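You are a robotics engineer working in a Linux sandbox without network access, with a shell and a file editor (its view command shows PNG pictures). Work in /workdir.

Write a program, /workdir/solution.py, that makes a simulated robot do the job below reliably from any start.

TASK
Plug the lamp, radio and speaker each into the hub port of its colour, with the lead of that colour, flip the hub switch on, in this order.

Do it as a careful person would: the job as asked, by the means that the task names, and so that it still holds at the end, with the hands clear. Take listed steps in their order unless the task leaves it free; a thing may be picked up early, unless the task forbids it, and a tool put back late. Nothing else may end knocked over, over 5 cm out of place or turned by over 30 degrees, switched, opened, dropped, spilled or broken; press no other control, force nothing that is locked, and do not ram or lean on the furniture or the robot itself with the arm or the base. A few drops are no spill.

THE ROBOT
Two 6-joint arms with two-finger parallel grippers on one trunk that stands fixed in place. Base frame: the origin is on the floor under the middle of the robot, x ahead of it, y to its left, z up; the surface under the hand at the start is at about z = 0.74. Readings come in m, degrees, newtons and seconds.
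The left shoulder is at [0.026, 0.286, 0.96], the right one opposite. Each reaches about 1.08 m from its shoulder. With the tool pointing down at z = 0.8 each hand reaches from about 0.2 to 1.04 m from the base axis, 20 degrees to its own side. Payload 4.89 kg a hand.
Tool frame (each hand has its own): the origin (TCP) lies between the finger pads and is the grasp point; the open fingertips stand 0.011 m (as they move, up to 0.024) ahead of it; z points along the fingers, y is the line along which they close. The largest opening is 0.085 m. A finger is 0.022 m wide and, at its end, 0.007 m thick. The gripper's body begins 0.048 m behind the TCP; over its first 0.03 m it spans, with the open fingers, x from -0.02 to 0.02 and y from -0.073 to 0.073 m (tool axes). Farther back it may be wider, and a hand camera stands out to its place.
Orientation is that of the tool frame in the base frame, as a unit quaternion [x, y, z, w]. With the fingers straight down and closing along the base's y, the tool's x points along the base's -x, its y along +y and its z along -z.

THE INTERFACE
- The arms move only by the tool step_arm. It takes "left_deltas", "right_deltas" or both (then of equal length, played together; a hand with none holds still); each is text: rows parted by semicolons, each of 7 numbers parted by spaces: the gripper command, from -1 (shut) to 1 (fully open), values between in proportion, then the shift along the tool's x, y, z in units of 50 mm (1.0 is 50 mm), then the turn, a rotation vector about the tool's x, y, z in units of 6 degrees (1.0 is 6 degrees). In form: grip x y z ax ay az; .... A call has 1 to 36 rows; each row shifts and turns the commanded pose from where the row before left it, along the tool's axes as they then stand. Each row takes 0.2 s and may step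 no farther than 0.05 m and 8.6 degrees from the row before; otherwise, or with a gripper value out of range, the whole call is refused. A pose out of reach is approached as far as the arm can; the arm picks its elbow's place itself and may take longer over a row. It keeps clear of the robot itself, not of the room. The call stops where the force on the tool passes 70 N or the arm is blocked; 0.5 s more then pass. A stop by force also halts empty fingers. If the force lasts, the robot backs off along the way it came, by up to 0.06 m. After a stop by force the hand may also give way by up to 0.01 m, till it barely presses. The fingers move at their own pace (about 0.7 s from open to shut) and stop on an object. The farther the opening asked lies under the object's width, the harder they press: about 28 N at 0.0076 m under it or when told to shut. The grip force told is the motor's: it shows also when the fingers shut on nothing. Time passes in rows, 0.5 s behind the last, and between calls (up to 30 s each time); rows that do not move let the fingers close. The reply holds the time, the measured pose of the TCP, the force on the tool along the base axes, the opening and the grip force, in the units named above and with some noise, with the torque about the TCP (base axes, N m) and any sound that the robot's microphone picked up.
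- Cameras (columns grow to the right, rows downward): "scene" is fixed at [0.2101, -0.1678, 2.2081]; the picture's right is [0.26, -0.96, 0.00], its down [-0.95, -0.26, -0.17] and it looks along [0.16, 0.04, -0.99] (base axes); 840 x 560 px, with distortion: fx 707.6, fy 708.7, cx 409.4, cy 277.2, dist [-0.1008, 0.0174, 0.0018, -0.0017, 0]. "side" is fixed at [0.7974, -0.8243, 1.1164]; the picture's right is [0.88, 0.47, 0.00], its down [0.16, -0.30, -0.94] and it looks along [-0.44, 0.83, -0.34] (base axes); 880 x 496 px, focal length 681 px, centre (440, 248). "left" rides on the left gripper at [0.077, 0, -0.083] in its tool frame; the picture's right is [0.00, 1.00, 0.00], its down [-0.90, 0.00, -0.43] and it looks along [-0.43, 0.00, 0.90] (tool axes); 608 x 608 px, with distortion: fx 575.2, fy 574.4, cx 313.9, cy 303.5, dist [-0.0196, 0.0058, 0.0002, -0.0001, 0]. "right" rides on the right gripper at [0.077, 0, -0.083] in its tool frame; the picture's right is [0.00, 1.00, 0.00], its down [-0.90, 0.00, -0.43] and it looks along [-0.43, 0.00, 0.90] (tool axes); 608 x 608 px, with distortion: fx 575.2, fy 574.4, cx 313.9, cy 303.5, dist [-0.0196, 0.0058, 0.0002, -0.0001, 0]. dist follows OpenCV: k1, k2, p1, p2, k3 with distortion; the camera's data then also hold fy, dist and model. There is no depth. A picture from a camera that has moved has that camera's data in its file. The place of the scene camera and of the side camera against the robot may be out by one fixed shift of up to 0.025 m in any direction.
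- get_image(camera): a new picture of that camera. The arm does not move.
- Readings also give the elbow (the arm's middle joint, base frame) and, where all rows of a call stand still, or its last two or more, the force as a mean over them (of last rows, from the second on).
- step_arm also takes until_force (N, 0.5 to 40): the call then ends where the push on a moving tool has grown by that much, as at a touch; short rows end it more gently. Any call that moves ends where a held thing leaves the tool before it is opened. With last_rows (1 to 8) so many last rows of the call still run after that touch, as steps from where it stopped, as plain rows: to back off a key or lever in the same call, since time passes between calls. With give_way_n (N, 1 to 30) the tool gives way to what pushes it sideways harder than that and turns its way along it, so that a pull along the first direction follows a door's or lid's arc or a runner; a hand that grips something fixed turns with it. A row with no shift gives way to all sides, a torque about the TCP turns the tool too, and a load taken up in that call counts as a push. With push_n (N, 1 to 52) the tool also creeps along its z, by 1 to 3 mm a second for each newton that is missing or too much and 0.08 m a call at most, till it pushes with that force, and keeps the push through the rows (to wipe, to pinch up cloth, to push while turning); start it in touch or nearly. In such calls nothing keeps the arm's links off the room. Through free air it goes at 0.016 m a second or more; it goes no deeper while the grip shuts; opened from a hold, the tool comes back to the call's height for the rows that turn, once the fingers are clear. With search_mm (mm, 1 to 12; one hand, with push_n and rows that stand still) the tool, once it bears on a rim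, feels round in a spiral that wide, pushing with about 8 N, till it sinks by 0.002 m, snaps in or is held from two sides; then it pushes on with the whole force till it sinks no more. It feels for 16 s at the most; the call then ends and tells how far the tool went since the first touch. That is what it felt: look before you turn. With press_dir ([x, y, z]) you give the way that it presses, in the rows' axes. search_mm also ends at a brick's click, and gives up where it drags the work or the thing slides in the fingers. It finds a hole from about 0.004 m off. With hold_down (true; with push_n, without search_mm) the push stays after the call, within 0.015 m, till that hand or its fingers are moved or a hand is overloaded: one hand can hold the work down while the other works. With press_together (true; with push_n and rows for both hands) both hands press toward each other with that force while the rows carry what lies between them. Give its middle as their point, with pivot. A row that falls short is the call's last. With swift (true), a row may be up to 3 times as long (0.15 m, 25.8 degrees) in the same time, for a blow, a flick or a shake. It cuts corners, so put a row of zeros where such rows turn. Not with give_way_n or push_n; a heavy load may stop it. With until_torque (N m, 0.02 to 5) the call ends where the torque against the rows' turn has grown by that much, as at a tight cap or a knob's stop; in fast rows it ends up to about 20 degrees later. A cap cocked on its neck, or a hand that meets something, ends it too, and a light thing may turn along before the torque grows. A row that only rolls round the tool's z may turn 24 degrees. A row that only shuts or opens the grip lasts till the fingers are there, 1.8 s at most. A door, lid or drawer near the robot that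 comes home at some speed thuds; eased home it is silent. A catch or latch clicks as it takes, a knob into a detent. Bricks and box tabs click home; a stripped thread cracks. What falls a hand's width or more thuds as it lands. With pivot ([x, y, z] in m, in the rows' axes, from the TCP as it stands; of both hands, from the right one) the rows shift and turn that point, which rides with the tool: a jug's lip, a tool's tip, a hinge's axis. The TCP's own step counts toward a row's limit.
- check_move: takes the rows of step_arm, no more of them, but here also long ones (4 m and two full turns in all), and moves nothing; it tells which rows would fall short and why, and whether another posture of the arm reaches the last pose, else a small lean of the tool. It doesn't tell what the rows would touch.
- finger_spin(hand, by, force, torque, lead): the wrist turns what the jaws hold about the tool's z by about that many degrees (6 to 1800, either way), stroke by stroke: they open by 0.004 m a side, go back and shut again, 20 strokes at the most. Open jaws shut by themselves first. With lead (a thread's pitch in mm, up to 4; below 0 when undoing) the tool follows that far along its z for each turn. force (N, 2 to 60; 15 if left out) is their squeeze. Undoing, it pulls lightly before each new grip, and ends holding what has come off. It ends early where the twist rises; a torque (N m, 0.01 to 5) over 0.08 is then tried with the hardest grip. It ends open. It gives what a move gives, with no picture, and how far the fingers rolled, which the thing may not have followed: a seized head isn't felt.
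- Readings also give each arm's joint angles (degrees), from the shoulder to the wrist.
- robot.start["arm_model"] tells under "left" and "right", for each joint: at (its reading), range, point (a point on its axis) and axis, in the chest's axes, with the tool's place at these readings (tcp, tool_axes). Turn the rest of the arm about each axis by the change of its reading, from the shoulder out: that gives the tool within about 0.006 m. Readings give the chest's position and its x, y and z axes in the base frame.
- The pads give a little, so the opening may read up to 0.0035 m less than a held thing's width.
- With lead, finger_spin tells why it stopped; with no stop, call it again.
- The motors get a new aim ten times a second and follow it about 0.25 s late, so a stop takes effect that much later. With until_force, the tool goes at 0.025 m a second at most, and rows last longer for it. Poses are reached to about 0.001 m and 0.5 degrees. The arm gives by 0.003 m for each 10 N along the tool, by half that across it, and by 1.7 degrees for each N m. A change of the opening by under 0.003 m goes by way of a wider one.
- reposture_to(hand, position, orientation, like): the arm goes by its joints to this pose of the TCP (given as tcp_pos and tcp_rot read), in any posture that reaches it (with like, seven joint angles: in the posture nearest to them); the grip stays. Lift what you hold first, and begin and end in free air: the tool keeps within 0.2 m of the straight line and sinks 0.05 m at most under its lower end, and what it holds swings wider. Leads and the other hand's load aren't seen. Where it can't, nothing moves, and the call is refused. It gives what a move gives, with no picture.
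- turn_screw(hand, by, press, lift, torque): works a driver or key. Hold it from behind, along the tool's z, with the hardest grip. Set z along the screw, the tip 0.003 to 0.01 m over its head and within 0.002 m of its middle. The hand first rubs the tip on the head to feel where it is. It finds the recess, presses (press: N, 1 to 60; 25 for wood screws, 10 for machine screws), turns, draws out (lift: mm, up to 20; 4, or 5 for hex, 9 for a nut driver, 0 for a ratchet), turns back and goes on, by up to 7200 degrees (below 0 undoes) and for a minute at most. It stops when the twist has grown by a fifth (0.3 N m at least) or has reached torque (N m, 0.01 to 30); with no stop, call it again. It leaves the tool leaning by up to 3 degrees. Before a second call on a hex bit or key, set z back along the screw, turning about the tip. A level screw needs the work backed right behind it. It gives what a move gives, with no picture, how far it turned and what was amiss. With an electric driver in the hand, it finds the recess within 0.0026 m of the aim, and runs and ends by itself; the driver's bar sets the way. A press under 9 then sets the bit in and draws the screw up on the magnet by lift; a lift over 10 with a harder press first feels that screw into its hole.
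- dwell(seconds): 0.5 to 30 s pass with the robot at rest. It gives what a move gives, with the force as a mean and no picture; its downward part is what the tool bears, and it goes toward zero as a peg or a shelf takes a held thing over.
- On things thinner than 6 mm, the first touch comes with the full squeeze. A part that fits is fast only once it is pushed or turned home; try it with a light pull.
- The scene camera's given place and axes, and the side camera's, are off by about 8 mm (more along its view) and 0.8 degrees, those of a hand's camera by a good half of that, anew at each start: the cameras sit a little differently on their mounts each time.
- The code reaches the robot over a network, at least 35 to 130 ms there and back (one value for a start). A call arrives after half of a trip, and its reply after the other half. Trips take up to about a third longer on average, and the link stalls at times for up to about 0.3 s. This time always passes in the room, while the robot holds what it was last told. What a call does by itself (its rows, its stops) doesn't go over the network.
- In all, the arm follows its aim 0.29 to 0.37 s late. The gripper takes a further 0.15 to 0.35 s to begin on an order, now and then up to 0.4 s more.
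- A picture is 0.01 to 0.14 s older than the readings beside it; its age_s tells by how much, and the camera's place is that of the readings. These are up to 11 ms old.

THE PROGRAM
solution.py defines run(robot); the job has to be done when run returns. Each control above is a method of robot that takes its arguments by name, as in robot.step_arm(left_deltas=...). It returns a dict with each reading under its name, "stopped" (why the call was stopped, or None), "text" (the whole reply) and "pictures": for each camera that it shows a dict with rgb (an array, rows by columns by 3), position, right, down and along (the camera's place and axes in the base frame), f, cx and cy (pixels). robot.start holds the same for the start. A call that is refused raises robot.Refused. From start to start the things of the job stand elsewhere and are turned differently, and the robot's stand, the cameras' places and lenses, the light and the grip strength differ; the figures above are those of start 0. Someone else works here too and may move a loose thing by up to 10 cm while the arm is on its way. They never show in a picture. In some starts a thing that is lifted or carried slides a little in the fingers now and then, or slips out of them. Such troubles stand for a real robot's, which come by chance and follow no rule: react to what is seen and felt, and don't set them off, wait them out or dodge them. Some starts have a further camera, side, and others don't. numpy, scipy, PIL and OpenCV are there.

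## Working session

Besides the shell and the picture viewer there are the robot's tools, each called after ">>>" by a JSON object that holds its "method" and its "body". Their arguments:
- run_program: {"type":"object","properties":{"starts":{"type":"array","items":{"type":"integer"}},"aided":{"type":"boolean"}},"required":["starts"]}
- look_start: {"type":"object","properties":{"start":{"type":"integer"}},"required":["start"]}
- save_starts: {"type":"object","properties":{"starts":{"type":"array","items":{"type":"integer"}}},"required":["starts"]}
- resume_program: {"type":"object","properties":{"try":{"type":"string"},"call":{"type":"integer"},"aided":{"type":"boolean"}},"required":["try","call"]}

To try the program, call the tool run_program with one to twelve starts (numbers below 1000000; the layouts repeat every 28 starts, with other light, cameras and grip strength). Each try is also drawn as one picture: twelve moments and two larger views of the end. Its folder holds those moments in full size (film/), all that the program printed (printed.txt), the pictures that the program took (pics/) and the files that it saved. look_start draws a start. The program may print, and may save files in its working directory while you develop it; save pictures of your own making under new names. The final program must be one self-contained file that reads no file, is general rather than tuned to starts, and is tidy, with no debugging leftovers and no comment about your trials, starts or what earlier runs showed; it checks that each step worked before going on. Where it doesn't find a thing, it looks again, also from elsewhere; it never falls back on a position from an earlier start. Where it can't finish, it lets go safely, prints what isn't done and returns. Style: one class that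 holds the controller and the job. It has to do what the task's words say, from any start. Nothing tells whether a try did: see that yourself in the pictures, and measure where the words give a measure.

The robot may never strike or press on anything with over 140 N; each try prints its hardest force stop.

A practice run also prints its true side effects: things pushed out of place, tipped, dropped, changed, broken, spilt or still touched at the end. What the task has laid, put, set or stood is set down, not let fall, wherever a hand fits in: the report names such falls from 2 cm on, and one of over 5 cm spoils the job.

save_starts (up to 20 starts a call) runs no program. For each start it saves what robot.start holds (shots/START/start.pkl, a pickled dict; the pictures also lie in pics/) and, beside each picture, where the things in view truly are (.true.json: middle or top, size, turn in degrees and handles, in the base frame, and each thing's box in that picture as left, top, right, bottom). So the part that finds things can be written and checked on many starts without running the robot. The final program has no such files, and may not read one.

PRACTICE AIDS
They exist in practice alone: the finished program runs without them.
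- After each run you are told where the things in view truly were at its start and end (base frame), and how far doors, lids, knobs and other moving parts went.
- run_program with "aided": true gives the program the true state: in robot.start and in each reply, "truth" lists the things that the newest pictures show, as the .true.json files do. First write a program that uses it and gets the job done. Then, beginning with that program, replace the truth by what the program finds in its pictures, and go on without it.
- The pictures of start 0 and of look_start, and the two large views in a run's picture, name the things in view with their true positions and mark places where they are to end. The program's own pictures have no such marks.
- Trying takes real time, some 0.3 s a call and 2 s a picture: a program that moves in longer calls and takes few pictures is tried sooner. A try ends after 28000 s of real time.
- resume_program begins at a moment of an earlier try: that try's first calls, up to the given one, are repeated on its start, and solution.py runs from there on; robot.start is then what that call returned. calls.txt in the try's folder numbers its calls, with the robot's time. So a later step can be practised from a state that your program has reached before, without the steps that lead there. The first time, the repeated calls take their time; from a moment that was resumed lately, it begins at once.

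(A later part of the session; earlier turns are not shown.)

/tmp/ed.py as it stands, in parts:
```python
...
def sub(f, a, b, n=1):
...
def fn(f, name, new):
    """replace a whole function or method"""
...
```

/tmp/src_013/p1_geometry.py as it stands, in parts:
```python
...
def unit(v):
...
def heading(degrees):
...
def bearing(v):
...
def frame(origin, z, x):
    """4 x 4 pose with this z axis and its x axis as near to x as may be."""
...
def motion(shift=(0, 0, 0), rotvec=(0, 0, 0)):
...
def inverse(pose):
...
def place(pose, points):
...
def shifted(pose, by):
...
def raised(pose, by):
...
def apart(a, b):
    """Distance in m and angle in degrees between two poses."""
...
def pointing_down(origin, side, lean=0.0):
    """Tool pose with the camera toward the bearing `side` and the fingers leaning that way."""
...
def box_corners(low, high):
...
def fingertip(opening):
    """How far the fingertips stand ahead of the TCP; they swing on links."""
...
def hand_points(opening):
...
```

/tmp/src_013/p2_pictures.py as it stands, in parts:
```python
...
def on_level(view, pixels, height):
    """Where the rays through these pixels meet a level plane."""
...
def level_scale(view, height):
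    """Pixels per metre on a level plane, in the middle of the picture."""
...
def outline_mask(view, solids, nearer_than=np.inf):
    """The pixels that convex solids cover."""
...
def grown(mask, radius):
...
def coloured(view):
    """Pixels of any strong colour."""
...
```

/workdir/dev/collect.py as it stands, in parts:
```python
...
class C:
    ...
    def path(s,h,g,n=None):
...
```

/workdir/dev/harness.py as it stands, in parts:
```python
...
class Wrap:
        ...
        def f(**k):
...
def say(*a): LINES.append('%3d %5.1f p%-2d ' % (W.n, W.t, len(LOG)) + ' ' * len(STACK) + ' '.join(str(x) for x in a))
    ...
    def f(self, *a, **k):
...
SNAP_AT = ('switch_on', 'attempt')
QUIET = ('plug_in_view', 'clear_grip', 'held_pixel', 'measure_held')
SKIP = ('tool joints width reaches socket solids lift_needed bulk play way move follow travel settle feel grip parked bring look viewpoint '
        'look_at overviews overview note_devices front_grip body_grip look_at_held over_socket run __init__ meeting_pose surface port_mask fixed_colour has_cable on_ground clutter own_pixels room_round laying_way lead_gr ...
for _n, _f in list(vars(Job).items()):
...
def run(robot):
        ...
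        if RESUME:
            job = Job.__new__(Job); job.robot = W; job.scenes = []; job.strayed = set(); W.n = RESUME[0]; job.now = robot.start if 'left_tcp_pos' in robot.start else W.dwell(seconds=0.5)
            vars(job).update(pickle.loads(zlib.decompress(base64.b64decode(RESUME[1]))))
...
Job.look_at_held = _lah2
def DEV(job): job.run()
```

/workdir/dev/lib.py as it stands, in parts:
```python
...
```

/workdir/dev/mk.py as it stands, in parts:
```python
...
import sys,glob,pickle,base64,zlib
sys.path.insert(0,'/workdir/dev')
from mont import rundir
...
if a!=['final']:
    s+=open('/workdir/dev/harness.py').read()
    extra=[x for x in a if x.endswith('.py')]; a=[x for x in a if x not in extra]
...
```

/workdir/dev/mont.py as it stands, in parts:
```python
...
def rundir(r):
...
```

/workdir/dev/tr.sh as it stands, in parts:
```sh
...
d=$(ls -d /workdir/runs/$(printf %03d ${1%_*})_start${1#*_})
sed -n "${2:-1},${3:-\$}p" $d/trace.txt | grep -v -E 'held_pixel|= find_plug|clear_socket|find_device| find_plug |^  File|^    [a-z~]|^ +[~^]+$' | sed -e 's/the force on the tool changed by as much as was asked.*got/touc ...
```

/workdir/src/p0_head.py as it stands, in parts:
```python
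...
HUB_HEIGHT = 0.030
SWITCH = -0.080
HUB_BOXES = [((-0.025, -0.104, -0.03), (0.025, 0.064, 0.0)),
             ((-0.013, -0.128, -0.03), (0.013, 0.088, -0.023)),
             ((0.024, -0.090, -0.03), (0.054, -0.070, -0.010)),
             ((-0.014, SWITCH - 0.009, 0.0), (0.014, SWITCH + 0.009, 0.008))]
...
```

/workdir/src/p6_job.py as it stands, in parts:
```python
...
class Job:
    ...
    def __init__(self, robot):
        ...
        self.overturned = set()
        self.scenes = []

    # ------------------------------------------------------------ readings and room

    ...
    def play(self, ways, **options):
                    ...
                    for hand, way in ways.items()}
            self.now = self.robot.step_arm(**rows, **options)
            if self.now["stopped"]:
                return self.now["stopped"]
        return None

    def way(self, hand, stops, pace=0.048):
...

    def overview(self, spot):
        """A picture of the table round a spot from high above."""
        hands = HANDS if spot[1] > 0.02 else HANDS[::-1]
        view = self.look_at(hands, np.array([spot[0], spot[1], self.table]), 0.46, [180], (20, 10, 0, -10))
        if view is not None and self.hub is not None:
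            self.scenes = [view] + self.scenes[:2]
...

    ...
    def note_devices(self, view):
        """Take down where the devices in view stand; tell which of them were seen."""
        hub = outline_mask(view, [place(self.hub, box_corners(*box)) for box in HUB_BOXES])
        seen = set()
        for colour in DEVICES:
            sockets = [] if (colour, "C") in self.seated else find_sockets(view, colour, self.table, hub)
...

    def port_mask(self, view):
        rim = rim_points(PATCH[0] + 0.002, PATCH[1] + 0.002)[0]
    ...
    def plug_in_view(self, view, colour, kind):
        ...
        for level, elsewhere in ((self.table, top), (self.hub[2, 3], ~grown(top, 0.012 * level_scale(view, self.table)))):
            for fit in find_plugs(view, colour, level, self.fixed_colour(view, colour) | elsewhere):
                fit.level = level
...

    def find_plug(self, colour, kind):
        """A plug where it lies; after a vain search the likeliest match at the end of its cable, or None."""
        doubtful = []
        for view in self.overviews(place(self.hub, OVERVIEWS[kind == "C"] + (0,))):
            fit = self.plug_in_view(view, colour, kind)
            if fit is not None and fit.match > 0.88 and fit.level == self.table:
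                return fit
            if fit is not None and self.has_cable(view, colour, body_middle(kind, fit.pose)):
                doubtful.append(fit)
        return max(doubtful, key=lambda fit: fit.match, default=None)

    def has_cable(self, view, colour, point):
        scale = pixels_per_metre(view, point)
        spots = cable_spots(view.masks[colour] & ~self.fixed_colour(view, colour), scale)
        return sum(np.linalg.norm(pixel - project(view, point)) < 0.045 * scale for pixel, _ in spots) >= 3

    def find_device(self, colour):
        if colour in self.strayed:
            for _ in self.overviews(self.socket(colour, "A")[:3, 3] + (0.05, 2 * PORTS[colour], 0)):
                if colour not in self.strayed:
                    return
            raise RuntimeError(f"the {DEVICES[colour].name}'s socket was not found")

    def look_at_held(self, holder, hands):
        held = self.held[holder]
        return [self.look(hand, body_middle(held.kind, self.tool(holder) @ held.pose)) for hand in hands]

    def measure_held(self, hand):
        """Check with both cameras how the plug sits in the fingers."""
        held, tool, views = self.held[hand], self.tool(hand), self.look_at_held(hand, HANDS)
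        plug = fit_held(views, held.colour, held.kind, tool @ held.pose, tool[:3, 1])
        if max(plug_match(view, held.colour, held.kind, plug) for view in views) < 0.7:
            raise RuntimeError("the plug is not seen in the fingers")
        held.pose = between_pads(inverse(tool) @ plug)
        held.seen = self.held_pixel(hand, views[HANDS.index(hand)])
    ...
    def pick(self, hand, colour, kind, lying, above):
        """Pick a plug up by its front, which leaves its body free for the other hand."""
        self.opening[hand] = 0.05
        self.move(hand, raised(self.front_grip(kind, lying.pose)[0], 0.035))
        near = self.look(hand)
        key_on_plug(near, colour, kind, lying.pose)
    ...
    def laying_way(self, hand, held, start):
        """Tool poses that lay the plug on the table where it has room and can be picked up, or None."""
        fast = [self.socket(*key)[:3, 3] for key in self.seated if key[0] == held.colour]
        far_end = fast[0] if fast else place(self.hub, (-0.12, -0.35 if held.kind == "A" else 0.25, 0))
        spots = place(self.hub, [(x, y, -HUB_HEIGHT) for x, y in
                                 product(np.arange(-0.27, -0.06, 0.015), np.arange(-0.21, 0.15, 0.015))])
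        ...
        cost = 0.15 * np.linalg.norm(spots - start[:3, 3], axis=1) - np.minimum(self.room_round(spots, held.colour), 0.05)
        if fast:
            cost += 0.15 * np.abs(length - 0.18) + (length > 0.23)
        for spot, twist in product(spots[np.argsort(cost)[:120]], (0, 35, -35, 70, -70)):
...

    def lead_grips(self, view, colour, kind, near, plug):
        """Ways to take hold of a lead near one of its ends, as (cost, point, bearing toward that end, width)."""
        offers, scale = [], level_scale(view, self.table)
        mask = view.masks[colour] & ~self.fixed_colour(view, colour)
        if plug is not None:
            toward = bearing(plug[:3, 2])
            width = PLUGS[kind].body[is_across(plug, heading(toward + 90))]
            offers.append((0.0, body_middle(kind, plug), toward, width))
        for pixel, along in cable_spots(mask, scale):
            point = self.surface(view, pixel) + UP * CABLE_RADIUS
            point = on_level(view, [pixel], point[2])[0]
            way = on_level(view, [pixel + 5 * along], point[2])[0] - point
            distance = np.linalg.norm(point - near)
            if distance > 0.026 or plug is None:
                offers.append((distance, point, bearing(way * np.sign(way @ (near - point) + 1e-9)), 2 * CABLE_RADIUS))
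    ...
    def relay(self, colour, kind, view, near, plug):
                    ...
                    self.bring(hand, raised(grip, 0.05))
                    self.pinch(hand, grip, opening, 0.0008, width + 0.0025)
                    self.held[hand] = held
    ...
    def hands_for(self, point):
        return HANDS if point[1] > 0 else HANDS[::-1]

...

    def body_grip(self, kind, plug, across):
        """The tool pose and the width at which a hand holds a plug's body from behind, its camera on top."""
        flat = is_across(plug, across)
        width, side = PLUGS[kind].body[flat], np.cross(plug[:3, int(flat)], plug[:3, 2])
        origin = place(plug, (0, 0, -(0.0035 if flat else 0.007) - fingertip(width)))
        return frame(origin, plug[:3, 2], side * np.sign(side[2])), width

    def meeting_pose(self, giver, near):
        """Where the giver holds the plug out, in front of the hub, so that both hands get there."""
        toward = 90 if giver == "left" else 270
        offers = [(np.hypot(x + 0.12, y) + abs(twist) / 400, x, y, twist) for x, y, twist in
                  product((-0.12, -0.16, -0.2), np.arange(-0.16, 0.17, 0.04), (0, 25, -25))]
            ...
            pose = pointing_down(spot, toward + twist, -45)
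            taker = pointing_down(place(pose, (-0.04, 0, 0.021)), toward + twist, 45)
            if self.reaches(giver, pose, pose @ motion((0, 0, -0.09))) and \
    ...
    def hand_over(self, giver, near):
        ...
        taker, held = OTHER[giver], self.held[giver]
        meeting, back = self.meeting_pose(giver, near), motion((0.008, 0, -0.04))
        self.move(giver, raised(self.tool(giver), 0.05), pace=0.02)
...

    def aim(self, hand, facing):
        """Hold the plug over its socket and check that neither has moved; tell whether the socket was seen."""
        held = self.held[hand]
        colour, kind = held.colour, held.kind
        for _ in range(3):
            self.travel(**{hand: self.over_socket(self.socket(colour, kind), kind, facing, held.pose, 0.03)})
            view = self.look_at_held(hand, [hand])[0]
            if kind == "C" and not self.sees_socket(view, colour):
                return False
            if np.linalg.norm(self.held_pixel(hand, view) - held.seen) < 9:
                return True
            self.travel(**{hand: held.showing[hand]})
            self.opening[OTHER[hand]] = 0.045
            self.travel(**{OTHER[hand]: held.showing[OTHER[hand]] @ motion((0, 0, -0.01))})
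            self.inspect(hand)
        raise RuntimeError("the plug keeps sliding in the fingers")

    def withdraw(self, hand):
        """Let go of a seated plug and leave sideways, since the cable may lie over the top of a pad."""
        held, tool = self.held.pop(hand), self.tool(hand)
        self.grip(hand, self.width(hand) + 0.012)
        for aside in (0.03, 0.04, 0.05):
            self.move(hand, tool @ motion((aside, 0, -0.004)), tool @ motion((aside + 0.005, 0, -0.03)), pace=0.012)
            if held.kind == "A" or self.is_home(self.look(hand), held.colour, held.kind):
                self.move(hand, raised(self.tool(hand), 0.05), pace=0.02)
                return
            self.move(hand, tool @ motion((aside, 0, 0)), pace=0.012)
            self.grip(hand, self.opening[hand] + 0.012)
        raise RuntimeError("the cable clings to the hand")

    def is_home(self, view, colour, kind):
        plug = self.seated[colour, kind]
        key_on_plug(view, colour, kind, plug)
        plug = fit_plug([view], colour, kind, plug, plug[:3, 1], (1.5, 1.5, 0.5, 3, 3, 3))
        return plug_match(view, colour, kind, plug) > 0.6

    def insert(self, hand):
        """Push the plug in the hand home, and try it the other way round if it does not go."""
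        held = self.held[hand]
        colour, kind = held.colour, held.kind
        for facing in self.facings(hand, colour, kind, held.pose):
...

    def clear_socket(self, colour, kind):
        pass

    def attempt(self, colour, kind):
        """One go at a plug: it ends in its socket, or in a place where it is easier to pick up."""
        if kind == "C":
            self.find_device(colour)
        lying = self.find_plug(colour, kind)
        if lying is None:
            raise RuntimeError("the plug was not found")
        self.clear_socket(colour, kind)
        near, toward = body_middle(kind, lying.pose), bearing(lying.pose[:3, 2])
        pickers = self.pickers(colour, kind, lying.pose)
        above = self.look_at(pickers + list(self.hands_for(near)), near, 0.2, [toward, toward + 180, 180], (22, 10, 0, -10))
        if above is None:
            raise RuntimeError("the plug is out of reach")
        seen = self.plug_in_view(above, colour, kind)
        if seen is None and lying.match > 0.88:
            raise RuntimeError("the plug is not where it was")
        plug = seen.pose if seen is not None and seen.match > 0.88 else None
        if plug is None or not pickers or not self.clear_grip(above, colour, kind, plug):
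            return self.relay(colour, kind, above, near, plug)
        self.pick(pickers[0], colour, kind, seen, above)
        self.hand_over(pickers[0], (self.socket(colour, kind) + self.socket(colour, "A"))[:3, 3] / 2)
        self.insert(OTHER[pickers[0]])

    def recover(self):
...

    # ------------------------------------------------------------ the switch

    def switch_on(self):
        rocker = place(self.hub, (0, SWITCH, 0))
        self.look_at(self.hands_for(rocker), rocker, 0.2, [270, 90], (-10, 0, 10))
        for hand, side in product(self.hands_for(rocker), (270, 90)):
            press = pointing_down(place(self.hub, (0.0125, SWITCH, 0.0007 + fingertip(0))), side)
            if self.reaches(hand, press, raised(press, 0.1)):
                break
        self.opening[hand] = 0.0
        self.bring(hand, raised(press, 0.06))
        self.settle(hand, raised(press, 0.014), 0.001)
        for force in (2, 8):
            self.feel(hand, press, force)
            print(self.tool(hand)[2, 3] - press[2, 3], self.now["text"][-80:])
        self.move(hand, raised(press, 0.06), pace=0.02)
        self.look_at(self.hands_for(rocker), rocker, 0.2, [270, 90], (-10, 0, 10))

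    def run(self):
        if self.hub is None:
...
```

View /workdir/v/a.png

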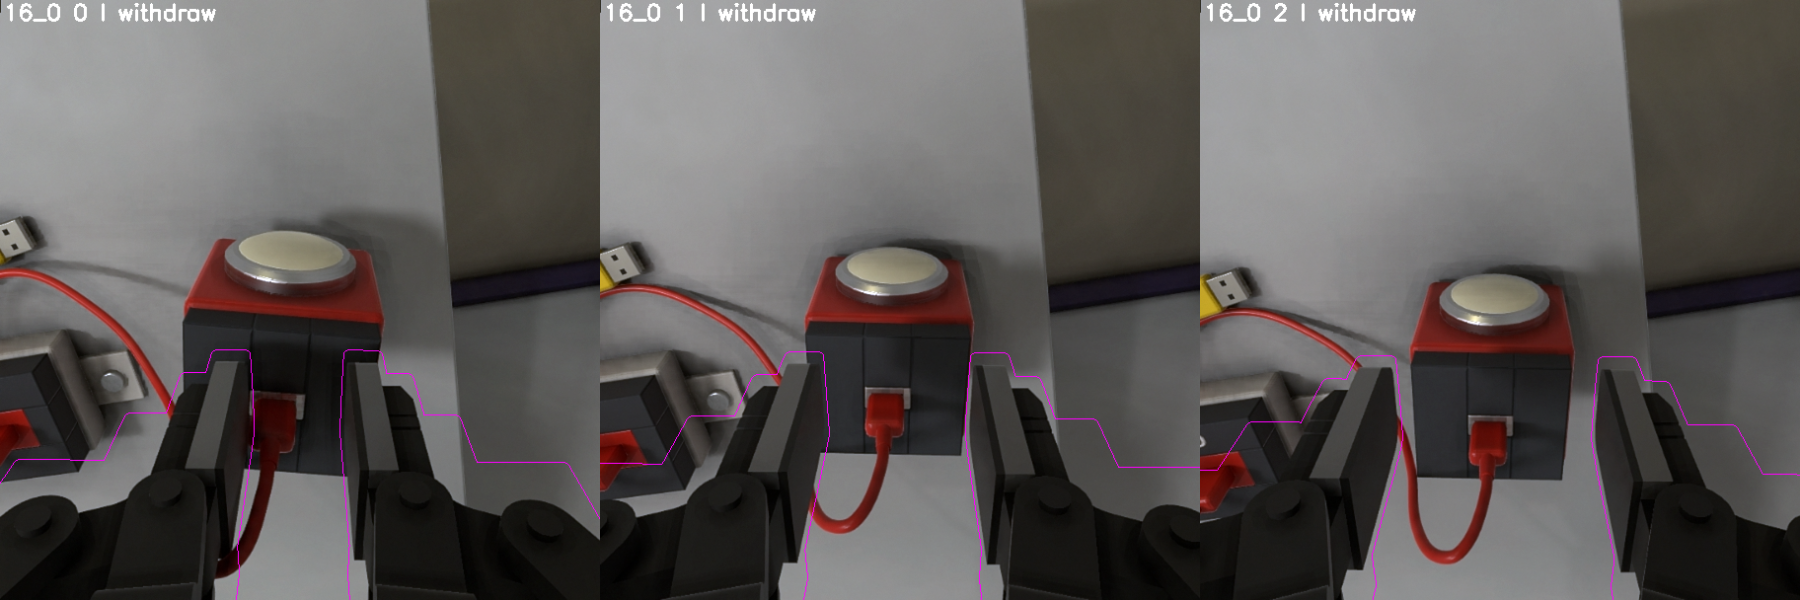

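```bash
cd /workdir && cat > /tmp/e1.py <<'E'
import sys; sys.path.insert(0,'/workdir/dev')
from ed import *
J='p6_job.py'
fn(J,'body_grip','''
    def body_grip(self, kind, plug, across):
        """The tool pose and the width at which a hand holds a plug's body from behind, its camera on top.

        The plug sits in the pads' lower corner, so that its cable bends away before it gets over their tops.
        """
        flat = is_across(plug, across)
        width, side = PLUGS[kind].body[flat], np.cross(plug[:3, int(flat)], plug[:3, 2])
        pose = frame(place(plug, (0, 0, -PLUGS[kind].body[2])), plug[:3, 2], side * np.sign(side[2]))
        return pose @ motion((0.007, 0, 0.55 * PLUGS[kind].body[2] - fingertip(width))), width
''')
sub(J,'motion((0.008, 0, -0.04))','motion((0.001, 0, -0.037))')
sub(J,'place(pose, (-0.04, 0, 0.021))','place(pose, (-0.043, 0, 0.014))')
fn(J,'withdraw','''
    def withdraw(self, hand):
        """Let go of a seated plug and leave sideways; a device that comes along by its cable is put back."""
        held, tool = self.held.pop(hand), self.tool(hand)
        for _ in range(3):
            self.grip(hand, self.width(hand) + 0.012)
            self.move(hand, tool @ motion((0.014, 0, 0.003)), tool @ motion((0.02, 0, -0.022)), pace=0.01)
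            if held.kind == "A" or self.is_home(self.look(hand), held.colour, held.kind):
                break
            self.move(hand, tool, tool @ motion((0, 0, 0.005)), pace=0.01)
        self.move(hand, self.tool(hand) @ motion((0.01, 0, -0.06)), pace=0.02)
''')
fn(J,'switch_on','''
    def switch_on(self):
        rocker = place(self.hub, (0, SWITCH, 0))
        self.look_at(self.hands_for(rocker), rocker, 0.2, [270, 90], (-10, 0, 10))
        for hand, side in product(self.hands_for(rocker), (270, 90)):
            press = pointing_down(place(self.hub, (0.0125, SWITCH, 0.0007 + fingertip(0))), side)
            if self.reaches(hand, press, raised(press, 0.1)):
                break
        self.opening[hand] = 0.0
        self.bring(hand, raised(press, 0.06))
        self.settle(hand, raised(press, 0.014), 0.001)
        for force in (2, 8):
            self.feel(hand, press, force)
            say(self.tool(hand)[2, 3] - press[2, 3], self.now["text"][-80:])
        self.move(hand, raised(press, 0.06), pace=0.02)
        self.look_at(self.hands_for(rocker), rocker, 0.2, [270, 90], (-10, 0, 10))
''')
E
python3 /tmp/e1.py; cat > /tmp/a.py <<'E'
import sys; sys.path.insert(0,'/workdir/dev')
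from see import *
L=getL('16_0'); ims=[]
for i in (0,1,2):
  for x in (0.617,0.620):
    v=view_of(L[i]); plug=frame((x,0.178,0.8005),-UP,heading(-11))
    key_on_plug(v,'red','C',plug); f=fit_plug([v],'red','C',plug,plug[:3,1],(2,2,0.5,3,3,3)); print(f[:3,3],plug_match(v,'red','C',f))
  ims.append(zoom(v,'C',f))
show(ims,3)
E
python3 /tmp/a.py
cat > dev/x_stop.py <<'E'
def DEV(job):
    job.connect('red', 'C')
    job.switch_on()
E
python3 dev/mk.py 13_0 53 dev/x_stop.py
```

```text
[0.6257 0.1736 0.801 ] 0.7525773195876289
[0.6261 0.1728 0.801 ] 0.7848101265822784
[0.6174 0.1771 0.8005] 0.9875
[0.6175 0.1771 0.8003] 0.984375
[0.6174 0.1774 0.8005] 0.9875389408099688
[0.6175 0.1774 0.8003] 0.9875
/workdir/runs/013_start0 (53, 'attempt', '[red C]')
```

>>> {"method": "resume_program", "body": {"try": "013_start0", "call": 53, "aided": true}}

```text
start 0: the program ran to its end; ended at 146 s after 45 calls; force stops 0; side effects: none; picture: runs/017_start0/film.png
truly, at the start (base frame, m): short red lead middle [0.514, -0.132, 0.742]; red lead usb-a plug middle [0.509, 0.063, 0.744], turned -179.0 degrees; red lead usb-c plug middle [0.518, -0.324, 0.743], turned 1.0 degrees; short yellow lead middle [0.61, -0.125, 0.742]; yellow lead usb-a plug middle [0.58, 0.069, 0.744], turned -171.0 degrees; yellow lead usb-c plug middle [0.64, -0.314, 0.743], turned 9.0 degrees; short blue lead middle [0.448, 0.008, 0.742]; blue lead usb-a plug middle [0.48, 0.201, 0.744], turned 171.0 degrees; blue lead usb-c plug middle [0.417, -0.181, 0.743], turned -9.0 degrees; hub switch middle [0.645, -0.06, 0.772], turned to -12.0 degrees (shut -12.0, open 12.0); green cell middle [0.513, -0.41, 0.761], turned -90.0 degrees; green cell middle [0.558, -0.41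, 0.761], turned 90.0 degrees; green cell middle [0.603, -0.41, 0.761], turned 90.0 degrees; red lamp middle [0.636, 0.179, 0.77], turned -100.0 degrees; cell rest middle [0.58, -0.41, 0.75], turned -90.0 degrees; green cell middle [0.648, -0.41, 0.761], turned -90.0 degrees
truly, at the end (base frame, m): short red lead middle [0.632, 0.096, 0.782]; red lead usb-a plug middle [0.645, 0.06, 0.777], turned -90.0 degrees; red lead usb-c plug middle [0.638, 0.178, 0.807], turned -100.0 degrees; short yellow lead middle [0.61, -0.125, 0.742]; yellow lead usb-a plug middle [0.58, 0.069, 0.744], turned -171.0 degrees; yellow lead usb-c plug middle [0.64, -0.314, 0.743], turned 9.0 degrees; short blue lead middle [0.448, 0.008, 0.742]; blue lead usb-a plug middle [0.48, 0.201, 0.744], turned 171.0 degrees; blue lead usb-c plug middle [0.417, -0.181, 0.743], turned -9.0 degrees; hub switch middle [0.645, -0.06, 0.772], turned to 12.0 degrees (shut -12.0, open 12.0); yellow radio middle [0.751, -0.051, 0.766], turned -59.0 degrees; blue speaker middle [0.729, -0.184, 0.769], turned -81.0 degrees; red lamp middle [0.635, 0.179, 0.77], turned -100.0 degrees; green cell middle [0.648, -0.41, 0.761], turned -90.0 degrees; green cell middle [0.603, -0.41, 0.761], turned 90.0 degrees; green cell middle [0.558, -0.41, 0.761], turned 90.0 degrees
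truly, parts that move: hub switch turns from -12 (shut) to 12 (open) degrees: -12 at the start, -12 to 12 on the way, 12 at the end
```

```bash
cd /workdir && dev/tr.sh 17_0; python3 dev/see.py 17_0:-6:0 3 550
```

```text
 53   0.0 p0  attempt red C
 55  84.0 p1    = plug_in_view [C <536.7 -244.3 742.9 z-113/-0.1 x160> 0.9905 0.7399]
 57  89.2 p2   = plug_in_view [C <537.1 -244.2 742.8 z-113/-0.6 x179> 0.9909 0.7399]
 57  89.2 p2   = clear_grip [<532.3 -255.2 764.8 z0/-90.0 x-113> 0.0080]
 57  89.2 p2   pick right red C [C <537.1 -244.2 742.8 z-113/-0.6 x179> 0.9909 0.7399] view
 63  96.8 p3    shut right 8.4 28.1 <531.7 -256.5 764.2 z-57/-89.8 x-113>
 63  96.8 p3   hand_over right [0.642, 0.119, 0.785]
 68 104.8 p5     truth [ 0.1 -0.8 -0.1] tilt 0
 68 104.8 p5    = measure_held None <-13.1 -0.0 21.4 z0/0.2 x0>
 74 112.0 p5    shut left 10.8 27.6 <524.9 161.6 878.0 z-90/-45.4 x-90>
 78 114.5 p7     truth [0.4 0.2 0. ] tilt 0
 78 114.5 p7    = measure_held None <-7.4 -0.0 31.6 z-180/90.0 x0>
 79 118.8 p7   insert left
 79 118.8 p7    aim left 1
 81 122.5 p8     truth [ 0.6 -0.2 -0.4] tilt 1
 81 122.5 p8     sees_socket view red
 81 122.5 p8     = sees_socket True
 81 122.5 p8    = aim True
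 84 128.7 p8    ! 20 3  3 (left hand): sank heard: snap [0.0, 0.0, 1.0]
 84 128.7 p8    withdraw left
 87 131.9 p9     is_home view red C
 87 131.9 p9     = is_home True
 88 133.7 p9  switch_on
 94 142.3 p10  ! 2  3 (right hand): touch heard: click [0.0, 0.0, 1.0]
 94 142.3 p10  0.007896315662858866 ked; the commanded pose now lies on the row's line, as far along as the tool got
 95 143.4 p10  0.0038963156628588624 , 0.9599]
chest axes: [[1.0, 0.0, 0.0002], [0.0, 1.0, 0.0], [-0.0002, 0.0, 1.0]]
 98 146.2 p11 real 191 s
```

View /workdir/v/a.png

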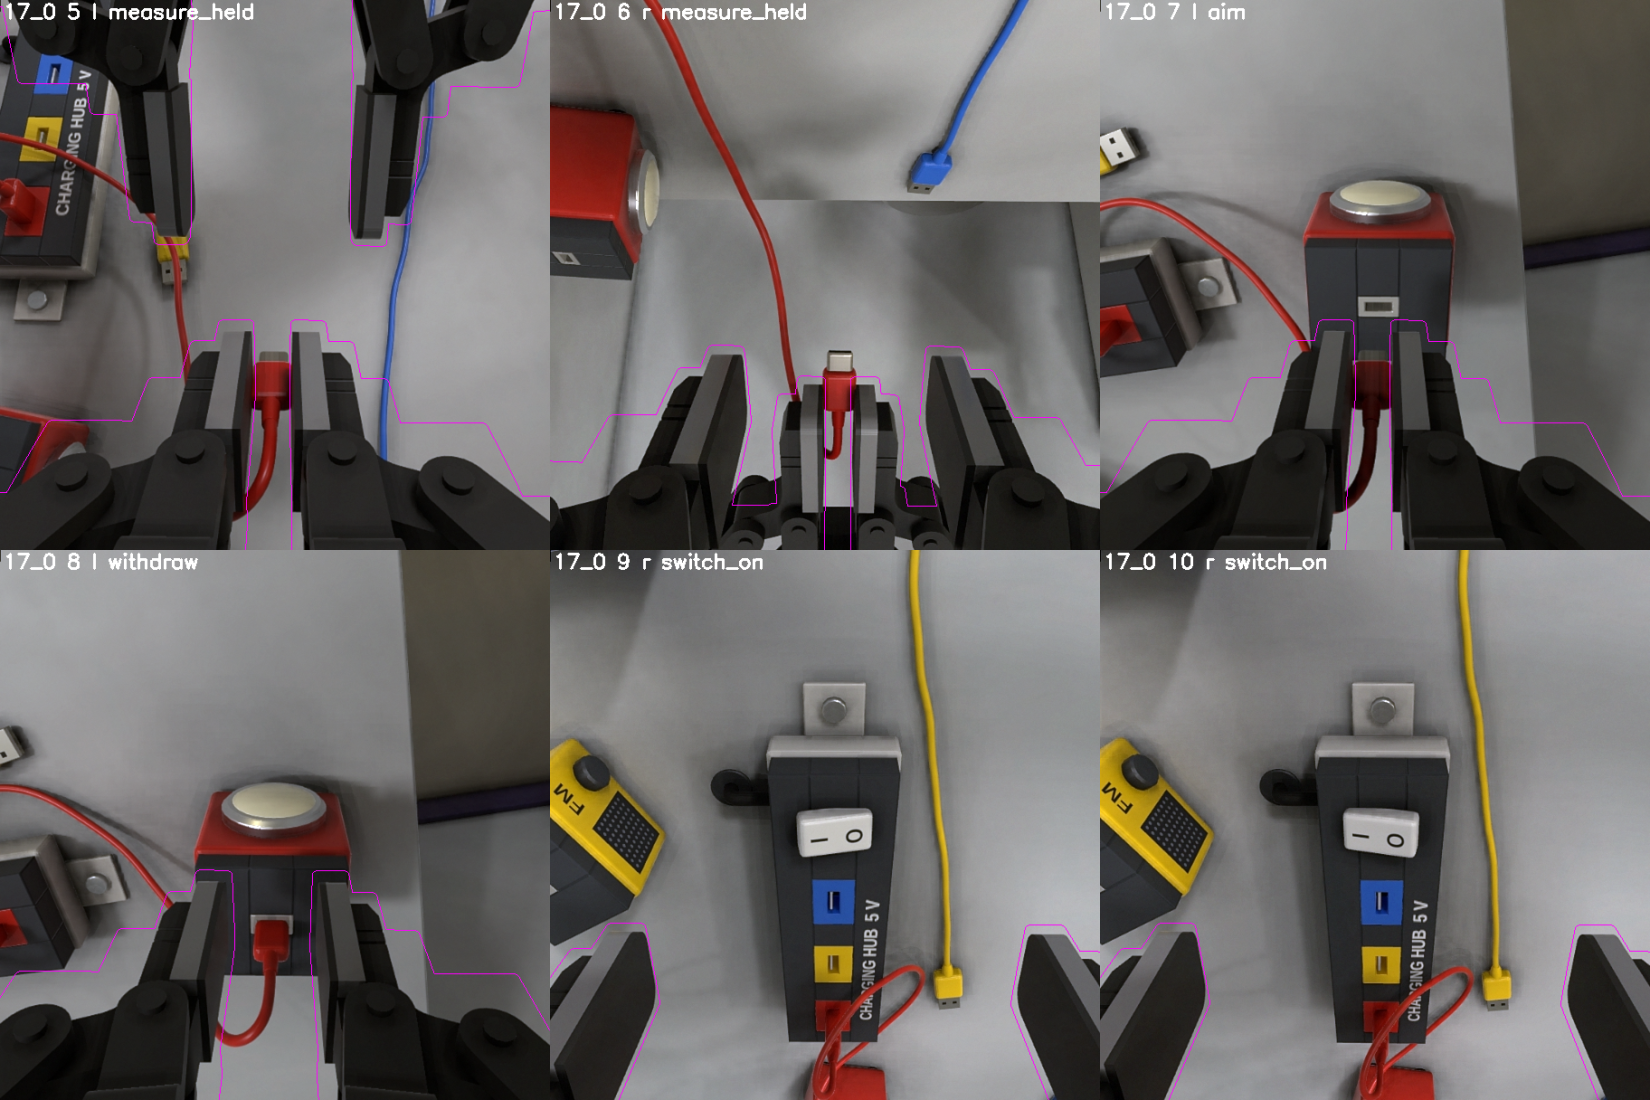

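```bash
cd /workdir && cat > /tmp/a.py <<'E'
import sys; sys.path.insert(0,'/workdir/dev')
from see import *
from scipy.optimize import minimize
L=getL('17_0'); sn=pickle.loads(pickle.load(open(rundir('13_0')+'/snaps.pkl','rb'))[-1][3]); hub=sn['hub']
V=[view_of(L[i]) for i in (9,10)]
def solid(x,deg):
    pose=hub@motion((0,SWITCH,0.001),(0,np.radians(deg),0))
    p=place(pose,box_corners((-x[0],-x[1],-0.004),(x[0],x[1],x[2]))); p[:,2]=np.maximum(p[:,2],hub[2,3]); return p
def cost(x):
    c=0
    for v,d in zip(V,(-12,12)):
        m=outline_mask(v,[solid(x/1e3,d)]); z=outline_mask(v,[place(hub,box_corners((-0.02,SWITCH-0.014,0),(0.02,SWITCH+0.014,0.008)))])
        c+=np.sum((m^(v.value>0.55))&z)
    return c
r=minimize(cost,[14,9,4],method='Nelder-Mead',options=dict(initial_simplex=np.array([[14,9,4],[13,9,4],[14,8,4],[14,9,5.5]],float))); print(r.x,r.fun)
for v in V:
    a,b=[outline_mask(v,[solid(r.x/1e3,d)]) for d in (12,-12)]
    print((a&~b).sum(),(b&~a).sum(),v.value[a&~b].mean(),v.value[b&~a].mean(),v.value[a&b].mean())
print({s:truth(s).get('hub switch',{}).get('now') for s in range(28)})
E
python3 /tmp/a.py
```

```text
[13.6027  8.0727  5.2685] 548.0
293 237 0.2857489 0.9112528 1.2385737
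250 347 1.0286293 0.26599336 1.1420916
{0: -12.0, 1: -12.0, 2: -12.0, 3: -12.0, 4: -12.0, 5: -12.0, 6: -12.0, 7: -12.0, 8: -12.0, 9: -12.0, 10: -12.0, 11: -12.0, 12: -12.0, 13: -12.0, 14: -12.0, 15: -12.0, 16: -12.0, 17: -12.0, 18: -12.0, 19: -12.0, 20: -12.0, 21: -12.0, 22: -12.0, 23: -12.0, 24: -12.0, 25: -12.0, 26: -12.0, 27: -12.0}
```

```bash
cd /workdir && cat > /tmp/e1.py <<'E'
import sys; sys.path.insert(0,'/workdir/dev')
from ed import *
J='p6_job.py'
sub('p0_head.py','SWITCH = -0.080\n','SWITCH = -0.080\nROCKER = ((-0.0136, -0.0081, 0.001), (0.0136, 0.0081, 0.0053))\nROCKER_TILT = np.radians(12)\n')
open('/workdir/src/p3_hub.py','a').write('''def rocker_is_on(view, hub):
    """Whether the white rocker is tilted down at its far end, which bears the I; None if that is hidden."""
    on, off = (outline_mask(view, [place(hub @ motion((0, SWITCH, 0.001), (0, tilt, 0)), box_corners(*ROCKER))])
               for tilt in (ROCKER_TILT, -ROCKER_TILT))
    seen = ~view.blind & ~grown(coloured(view), 2)
    if min(np.sum(on & ~off & seen), np.sum(off & ~on & seen)) < 60:
        return None
    return view.value[on & ~off & seen].mean() > view.value[off & ~on & seen].mean()


''')
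fn(J,'is_home','''
    def is_home(self, view, colour, kind):
        """Whether a plug is seen standing where it was plugged in."""
        seat = self.seated[colour, kind]
        key_on_plug(view, colour, kind, seat)
        plug = fit_plug([view], colour, kind, seat, seat[:3, 1], (1.5, 1.5, 0.5, 3, 3, 3))
        return apart(plug, seat)[0] < 0.004 and plug_match(view, colour, kind, plug) > 0.8
''')
fn(J,'clear_socket','')
sub(J,'        self.clear_socket(colour, kind)\n','')
fn(J,'aim','''
    def aim(self, hand, facing):
        """Hold the plug over its socket and check that neither has moved; the picture, or None without the socket."""
        held = self.held[hand]
        colour, kind = held.colour, held.kind
        for _ in range(3):
            self.travel(**{hand: self.over_socket(self.socket(colour, kind), kind, facing, held.pose, 0.03)})
            view = self.look_at_held(hand, [hand])[0]
            across = self.cable_across(view, self.socket(colour, kind), kind)
            if kind == "C" and not self.sees_socket(view, colour) and across is None:
                return None
            if np.linalg.norm(self.held_pixel(hand, view) - held.seen) < 9:
                return view
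            self.travel(**{hand: held.showing[hand]})
            self.opening[OTHER[hand]] = 0.045
            self.travel(**{OTHER[hand]: held.showing[OTHER[hand]] @ motion((0, 0, -0.01))})
            self.inspect(hand)
        raise RuntimeError("the plug keeps sliding in the fingers")
''')
fn(J,'aim','''
    def aim(self, hand, facing):
        """Hold the plug over its socket, clear that of cables and check that nothing has moved."""
        held = self.held[hand]
        colour, kind, sweeps = held.colour, held.kind, 0
        for _ in range(5):
            self.travel(**{hand: self.over_socket(self.socket(colour, kind), kind, facing, held.pose, 0.03)})
            view = self.look_at_held(hand, [hand])[0]
            seen = kind == "A" or self.sees_socket(view, colour)
            across = self.cable_across(view, self.socket(colour, kind))
            if np.linalg.norm(self.held_pixel(hand, view) - held.seen) > 9:
                self.travel(**{hand: held.showing[hand]})
                self.opening[OTHER[hand]] = 0.045
                self.travel(**{OTHER[hand]: held.showing[OTHER[hand]] @ motion((0, 0, -0.01))})
                self.inspect(hand)
            elif across is not None and sweeps < 2:
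                self.sweep(hand, facing, across)
                sweeps += 1
            else:
                return seen
        raise RuntimeError("the plug keeps sliding in the fingers")

    def cable_across(self, view, socket):
        """If a cable shows across this socket, the nearer way to push it off; else None."""
        middle, found = socket[:3, 3], []
        near = outline_mask(view, [place(socket, box_corners((-0.035, -0.035, 0), (0.035, 0.035, 0)))]) & ~view.blind
        for mask in view.masks.values():
            for pixel, along in cable_spots(mask & near, pixels_per_metre(view, middle)):
                point, ahead = on_level(view, [pixel, pixel + 5 * along], middle[2] + CABLE_RADIUS)
                across = unit(np.cross(ahead - point, UP))
                offset = (point - middle) @ across
                if abs(offset) < 0.003 + 0.003 * abs(across @ socket[:3, 1]):
                    found.append((np.linalg.norm(point - middle), across * np.sign(offset + 1e-9)))
        distance, across = min(found, key=lambda spot: spot[0], default=(1.0, None))
        return across if distance < 0.02 else None

    def sweep(self, hand, facing, across):
        """Push a cable off the socket with the tip of the plug in the hand."""
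        held = self.held[hand]
        low = self.over_socket(self.socket(held.colour, held.kind), held.kind, facing, held.pose, 0.0015)

        def farthest(way):
            poses = [shifted(low, way * by) for by in (0.016, 0.012, 0.008, 0.004)]
            return next((p for p in poses if self.lift_needed(place(p, self.bulk(hand)), 0.001, 0.0005) <= 0), low)

        self.move(hand, raised(farthest(-across), 0.012), farthest(-across), farthest(across), low, pace=0.006)
''')
fn(J,'find_plug','''
    def find_plug(self, colour, kind):
        """Search the table for a plug: (where it is, its fit). Of a hidden one, only its cable tells where it is."""
        doubtful, cable = [], []
        for view in self.overviews(place(self.hub, OVERVIEWS[kind == "C"] + (0,))):
            fit = self.plug_in_view(view, colour, kind)
            if fit is not None and fit.match > 0.88 and fit.level == self.table:
                return body_middle(kind, fit.pose), fit
            spots = [point for point, _ in self.cable_in_view(view, colour)]
            cable += [point for point in spots if place(inverse(self.hub), point)[1] > -0.38]
            if fit is not None and sum(np.linalg.norm(point - fit.pose[:3, 3]) < 0.055 for point in spots) >= 3:
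                doubtful.append(fit)
        if doubtful:
            fit = max(doubtful, key=lambda fit: fit.match)
            return body_middle(kind, fit.pose), fit
        if not cable:
            raise RuntimeError("the lead was not found")
        other = self.other_end(colour, kind)
        last = max(cable, key=lambda point: np.linalg.norm(point - other))
        return last + 0.02 * unit((last - other) * [1, 1, 0]), None

    def cable_in_view(self, view, colour):
        """Points along the cable of this colour, each with the cable's direction."""
        found, scale = [], level_scale(view, self.table)
        for pixel, along in cable_spots(view.masks[colour] & ~self.fixed_colour(view, colour) & ~view.blind, scale):
            point, ahead = on_level(view, [pixel, pixel + 5 * along], self.surface(view, pixel)[2] + CABLE_RADIUS)
            found.append((point, unit(ahead - point)))
        return found

    def other_end(self, colour, kind):
        """Where a lead's other end is plugged in, or else the side of the table toward which it is drawn."""
        fast = [self.socket(*key)[:3, 3] for key in self.seated if key[0] == colour]
        return fast[0] if fast else place(self.hub, (-0.12, -0.35 if kind == "A" else 0.25, 0))
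''')
fn(J,'has_cable','')
fn(J,'lead_grips','''
    def lead_grips(self, view, colour, kind, near, plug):
        """Ways to take hold of a lead near one of its ends, as (cost, point, bearing toward that end, width)."""
        offers = []
        if plug is not None:
            toward = bearing(plug[:3, 2])
            width = PLUGS[kind].body[is_across(plug, heading(toward + 90))]
            offers.append((0.0, body_middle(kind, plug), toward, width))
        for point, way in self.cable_in_view(view, colour):
            distance = np.linalg.norm(point - near)
            if distance > 0.026 or plug is None:
                offers.append((distance, point, bearing(way * np.sign(way @ (near - point) + 1e-9)), 2 * CABLE_RADIUS))
        return sorted(offers, key=lambda offer: offer[0])
''')
sub(J,'''        fast = [self.socket(*key)[:3, 3] for key in self.seated if key[0] == held.colour]
        far_end = fast[0] if fast else place(self.hub, (-0.12, -0.35 if held.kind == "A" else 0.25, 0))
''','''        far_end = self.other_end(held.colour, held.kind)
''')
sub(J,'''        if fast:
            cost +=''','''        if any(colour == held.colour for colour, _ in self.seated):
            cost +=''')
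sub(J,'self.pinch(hand, grip, opening, 0.0008, width + 0.0025)','self.pinch(hand, grip, opening, 0.0008, PLUGS[kind].body[1] + 0.0025 if distance == 0 else 0.0055)')
fn(J,'attempt','''
    def attempt(self, colour, kind):
        """One go at a plug: it ends in its socket, or in a place where it is easier to pick up."""
        if kind == "C":
            self.find_device(colour)
        near, lying = self.find_plug(colour, kind)
        toward = 180 if lying is None else bearing(lying.pose[:3, 2])
        hands = [] if lying is None else self.pickers(colour, kind, lying.pose)
        above = self.look_at(hands + self.hands_for(near), near, 0.2, [toward, toward + 180, 180], (22, 10, 0, -10))
        if above is None:
            raise RuntimeError("the plug is out of reach")
        seen = self.plug_in_view(above, colour, kind)
        if seen is None and lying is not None and lying.match > 0.88 and lying.level == self.table:
            raise RuntimeError("the plug is not where it was")
        plug = seen.pose if seen is not None and seen.match > 0.88 else None
        if plug is not None:
            near, hands = body_middle(kind, plug), self.pickers(colour, kind, plug)
        if plug is None or not hands or not self.clear_grip(above, colour, kind, plug):
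            return self.relay(colour, kind, above, near, plug)
        self.pick(hands[0], colour, kind, seen, above)
        self.hand_over(hands[0], (self.socket(colour, kind) + self.socket(colour, "A"))[:3, 3] / 2)
        self.insert(OTHER[hands[0]])
''')
sub(J,'return HANDS if point[1] > 0 else HANDS[::-1]','return list(HANDS if point[1] > 0 else HANDS[::-1])')
sub(J,'''        hands = HANDS if spot[1] > 0.02 else HANDS[::-1]
        view = self.look_at(hands, np.array([spot[0], spot[1], self.table]), 0.46, [180], (20, 10, 0, -10))
''','''        target = np.array([spot[0], spot[1], self.table])
        view = self.look_at(self.hands_for(spot), target, 0.46, [180], (20, 10, 0, -10))
''')
sub(J,'''        self.opening[hand] = 0.05
        self.move(hand, raised(self.front_grip(kind, lying.pose)[0], 0.035))
''','''        self.opening[hand] = 0.05
        self.bring(hand, raised(self.front_grip(kind, lying.pose)[0], 0.035))
''')
sub(J,'''            self.now = self.robot.step_arm(**rows, **options)
''','''            try:
                self.now = self.robot.step_arm(**rows, **options)
            except self.robot.Refused as refusal:
                raise RuntimeError(f"a move was refused: {refusal}") from refusal
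''')
fn(J,'switch_on','''
    def switch_on(self):
        """Press the rocker's far end with shut fingers until it is seen to be on."""
        rocker = place(self.hub, (0, SWITCH, 0))
        presses = [(hand, pointing_down(place(self.hub, (0.0125, SWITCH, 0.002 + fingertip(0))), side))
                   for side, hand in product((270, 90), self.hands_for(rocker))]
        presses = [(hand, press) for hand, press in presses if self.reaches(hand, press, raised(press, 0.1))
                   and self.lift_needed(place(raised(press, 0.008), hand_points(0)), 0.001, 0.001) <= 0]
        for (hand, press), force in zip(presses[:1] * 2 + presses, (3, 6, 10)):
            self.opening[hand] = 0.0
            self.bring(hand, raised(press, 0.06))
            self.settle(hand, raised(press, 0.014), 0.001)
            self.feel(hand, press, force)
            clicked = "click" in self.now["text"]
            self.move(hand, raised(press, 0.08), pace=0.02)
            view = self.look_at([hand, OTHER[hand]], rocker, 0.2, [270, 250, 90], (-10, 0, 10))
            seen = None if view is None else rocker_is_on(view, self.hub)
            self.switched = clicked if seen is None else seen
            if self.switched:
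                return
        raise RuntimeError("the switch did not go on")
''')
fn(J,'run','''
    def check_plugs(self):
        """Look over the hub and the devices, and strike off each plug whose socket is seen to be empty."""
        for spot in ((0.03, 0.06, 0), (0.03, -0.13, 0)):
            view = self.overview(place(self.hub, spot), 0.34)
            for colour, kind in list(self.seated) if view is not None else ():
                if kind == "A":
                    empty = port_is_empty(view, self.socket(colour, kind), colour)
                else:
                    empty = find_sockets(view, colour, self.table, self.hub_mask(view))
                if empty:
                    print(f"the {colour} USB-{kind} plug has come out")
                    del self.seated[colour, kind]
                    self.strayed.add(colour)

    def undone(self):
        return [key for key in product(PORTS, PLUGS) if key not in self.seated]

    def run(self):
        try:
            self.calibrate()
            for _ in range(3):
                for colour, kind in self.undone():
                    self.connect(colour, kind)
                self.check_plugs()
                if not self.undone():
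                    self.switch_on()
                    break
        except RuntimeError as trouble:
            print(f"giving up: {trouble}")
        self.recover()
        for colour, kind in self.undone():
            print(f"not done: the {colour} lead is not plugged into the {'hub' if kind == 'A' else DEVICES[colour].name}")
        if not self.switched:
            print("not done: the hub is not switched on")
''')
sub(J,'''        self.scenes = []
''','''        self.scenes = []
        self.switched = False
''')
sub(J,'def overview(self, spot):','def overview(self, spot, distance=0.46):')
sub(J,'target, 0.46, [180]','target, distance, [180]')
sub(J,'''        hub = outline_mask(view, [place(self.hub, box_corners(*box)) for box in HUB_BOXES])
        seen = set()
''','''        hub, seen = self.hub_mask(view), set()
''')
sub(J,'''    def port_mask(self, view):''','''    def hub_mask(self, view):
        return outline_mask(view, [place(self.hub, box_corners(*box)) for box in HUB_BOXES])

    def port_mask(self, view):''')
sub(J,'    # ------------------------------------------------------------ the switch\n','    # ------------------------------------------------------------ the switch and the whole job\n')
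open('/workdir/src/p3_hub.py','a').write('''def port_is_empty(view, port, colour):
    """Whether a port's colourless slot shows where a plug would cover it."""
    slot = outline_mask(view, [place(port, box_corners((-0.002, -0.005, 0), (0.002, 0.005, 0)))])
    patch = outline_mask(view, [place(port, box_corners((-PATCH[0], -PATCH[1], 0), (*PATCH, 0)))])
    return slot.any() and not np.any(patch & view.blind) and np.mean(view.masks[colour][patch]) > 0.4 \\
        and np.mean(view.saturation[slot] * view.value[slot]) < 0.35 * np.median((view.saturation * view.value)[patch])


''')
E
python3 /tmp/e1.py; sed -i "s/has_cable on_ground/hub_mask cable_in_view other_end undone on_ground/; s/^QUIET = (/QUIET = ('cable_across', 'is_home', 'sees_socket', 'find_plug', /; s/job.strayed = set();/job.strayed = set(); job.switched = False;/; s/^SNAP_AT = .*/SNAP_AT = ('switch_on', 'attempt', 'check_plugs')/" dev/harness.py
python3 - <<'E'
s=open('/workdir/dev/harness.py').read()
s=s.replace("def DEV(job): job.run()","def DEV(job):\n    if job.hub is not None: job.calibrate = lambda: None\n    job.run()")
open('/workdir/dev/harness.py','w').write(s)
E
sed -i 's/|= find_plug|/|= find_plug|= cable_across None|= sees_socket True|= aim True|= is_home True| withdraw |/' dev/tr.sh
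python3 dev/mk.py; python3 dev/lint.py; cat > /tmp/a.py <<'E'
import sys; sys.path.insert(0,'/workdir/dev')
from see import *
sn=pickle.loads(pickle.load(open(rundir('13_0')+'/snaps.pkl','rb'))[-1][3]); hub=sn['hub']
L=getL('17_0'); print([rocker_is_on(view_of(L[i]),hub) for i in (9,10)])
def emp(v,hub):
    o=[]
    for colour in PORTS:
        port=hub@motion((0,PORTS[colour],0))
        slot = outline_mask(v, [place(port, box_corners((-0.002, -0.005, 0), (0.002, 0.005, 0)))])
        patch = outline_mask(v, [place(port, box_corners((-PATCH[0], -PATCH[1], 0), (*PATCH, 0)))])
        c=v.saturation*v.value
        o.append((bool(port_is_empty(v,port,colour)),round(float(c[slot].mean()/np.median(c[patch])),2)) if slot.any() and not (patch&v.blind).any() else None)
    return o
for r in ('13_0','13_4','13_13','13_19'):
    sn=pickle.loads(pickle.load(open(rundir(r)+'/snaps.pkl','rb'))[-1][3]); L=getL(r)
    for i,p in enumerate(L):
        if p['tag']=='find_plug': print(r,i,emp(view_of(p),sn['hub']))
E
python3 /tmp/a.py
```

```text
unused []
lines 1509 long [511, 815, 842, 884, 953, 988, 1144, 1501]
[np.False_, np.True_]
13_0 8 [(False, 0.53), (False, 0.58), (False, 0.52)]
13_0 16 [(False, 1.07), (False, 0.63), (False, 0.65)]
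13_0 24 [(False, 1.07), (False, 0.69), (False, 0.65)]
13_0 35 [(False, 1.04), (False, 1.2), (False, 0.6)]
13_4 8 [(False, 0.5), (False, 0.53), (False, 0.5)]
13_4 16 [None, None, (False, 0.74)]
13_4 18 [None, None, (False, 0.73)]
13_4 20 [None, None, (False, 0.67)]
13_4 21 [None, (False, 0.86), (False, 0.72)]
13_4 24 [None, None, (False, 0.71)]
13_4 25 [None, (False, 0.85), (False, 0.75)]
13_4 28 [None, None, (False, 0.78)]
13_4 30 [None, None, (False, 0.75)]
13_4 31 [None, (False, 0.81), (False, 0.66)]
13_13 8 [(False, 0.5), (False, 0.53), (False, 0.45)]
13_13 16 [(False, 1.02), (False, 0.64), (False, 0.52)]
13_13 24 [(False, 1.04), (False, 0.64), (False, 0.52)]
13_13 32 [(False, 1.07), (False, 1.06), (False, 0.81)]
13_19 8 [(False, 0.4), (True, 0.33), (True, 0.33)]
13_19 10 [(False, 0.42), (True, 0.31), (True, 0.33)]
13_19 12 [(False, 0.36), (False, 0.35), (False, 0.36)]
13_19 14 [(True, 0.35), (True, 0.31), (True, 0.3)]
13_19 16 [(False, 0.37), (True, 0.34), (False, 0.37)]
13_19 18 [(False, 0.37), (True, 0.33), (False, 0.36)]
13_19 20 [(False, 0.4), (True, 0.34), (True, 0.35)]
```

```bash
cd /workdir && cat > /tmp/e1.py <<'E'
import sys; sys.path.insert(0,'/workdir/dev')
from ed import *
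fn('p3_hub.py','port_is_empty','''
def slot_colour(view, port):
    """How much colour a port's slot shows against the patch round it; a plug in it brings that up to about 1."""
    slot = outline_mask(view, [place(port, box_corners((-0.002, -0.005, 0), (0.002, 0.005, 0)))])
    patch = outline_mask(view, [place(port, box_corners((-PATCH[0], -PATCH[1], 0), (*PATCH, 0)))])
    if not slot.any() or np.any(patch & view.blind):
        return np.nan
    chroma = view.saturation * view.value
    return np.mean(chroma[slot]) / np.median(chroma[patch])
''')
sub('p6_job.py','port_is_empty(view, self.socket(colour, kind), colour)','slot_colour(view, self.socket(colour, kind)) < 0.6')
sub('p6_job.py','((0.03, 0.06, 0), (0.03, -0.13, 0))','((0.04, 0.04, 0), (0.05, -0.17, 0))')
sub('p6_job.py','place(self.hub, spot), 0.34)','place(self.hub, spot), 0.33)')
E
python3 /tmp/e1.py; cat >> dev/harness.py <<'E'
_slot = slot_colour
def slot_colour(*a):
    o = _slot(*a)
    if o == o: say('slot %.2f' % o)
    return o
E
cat > dev/x_stop.py <<'E'
def DEV(job):
    job.overturned = {'red'}
    job.connect('red', 'A')
    for spot in ((0.04, 0.04, 0), (0.05, -0.17, 0)):
        v = job.overview(place(job.hub, spot), 0.33)
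        for c in PORTS: slot_colour(v, job.socket(c, 'A'))
E
python3 dev/mk.py 13_0 17 dev/x_stop.py
```

```text
/workdir/runs/013_start0 (17, 'attempt', '[red A]')
```

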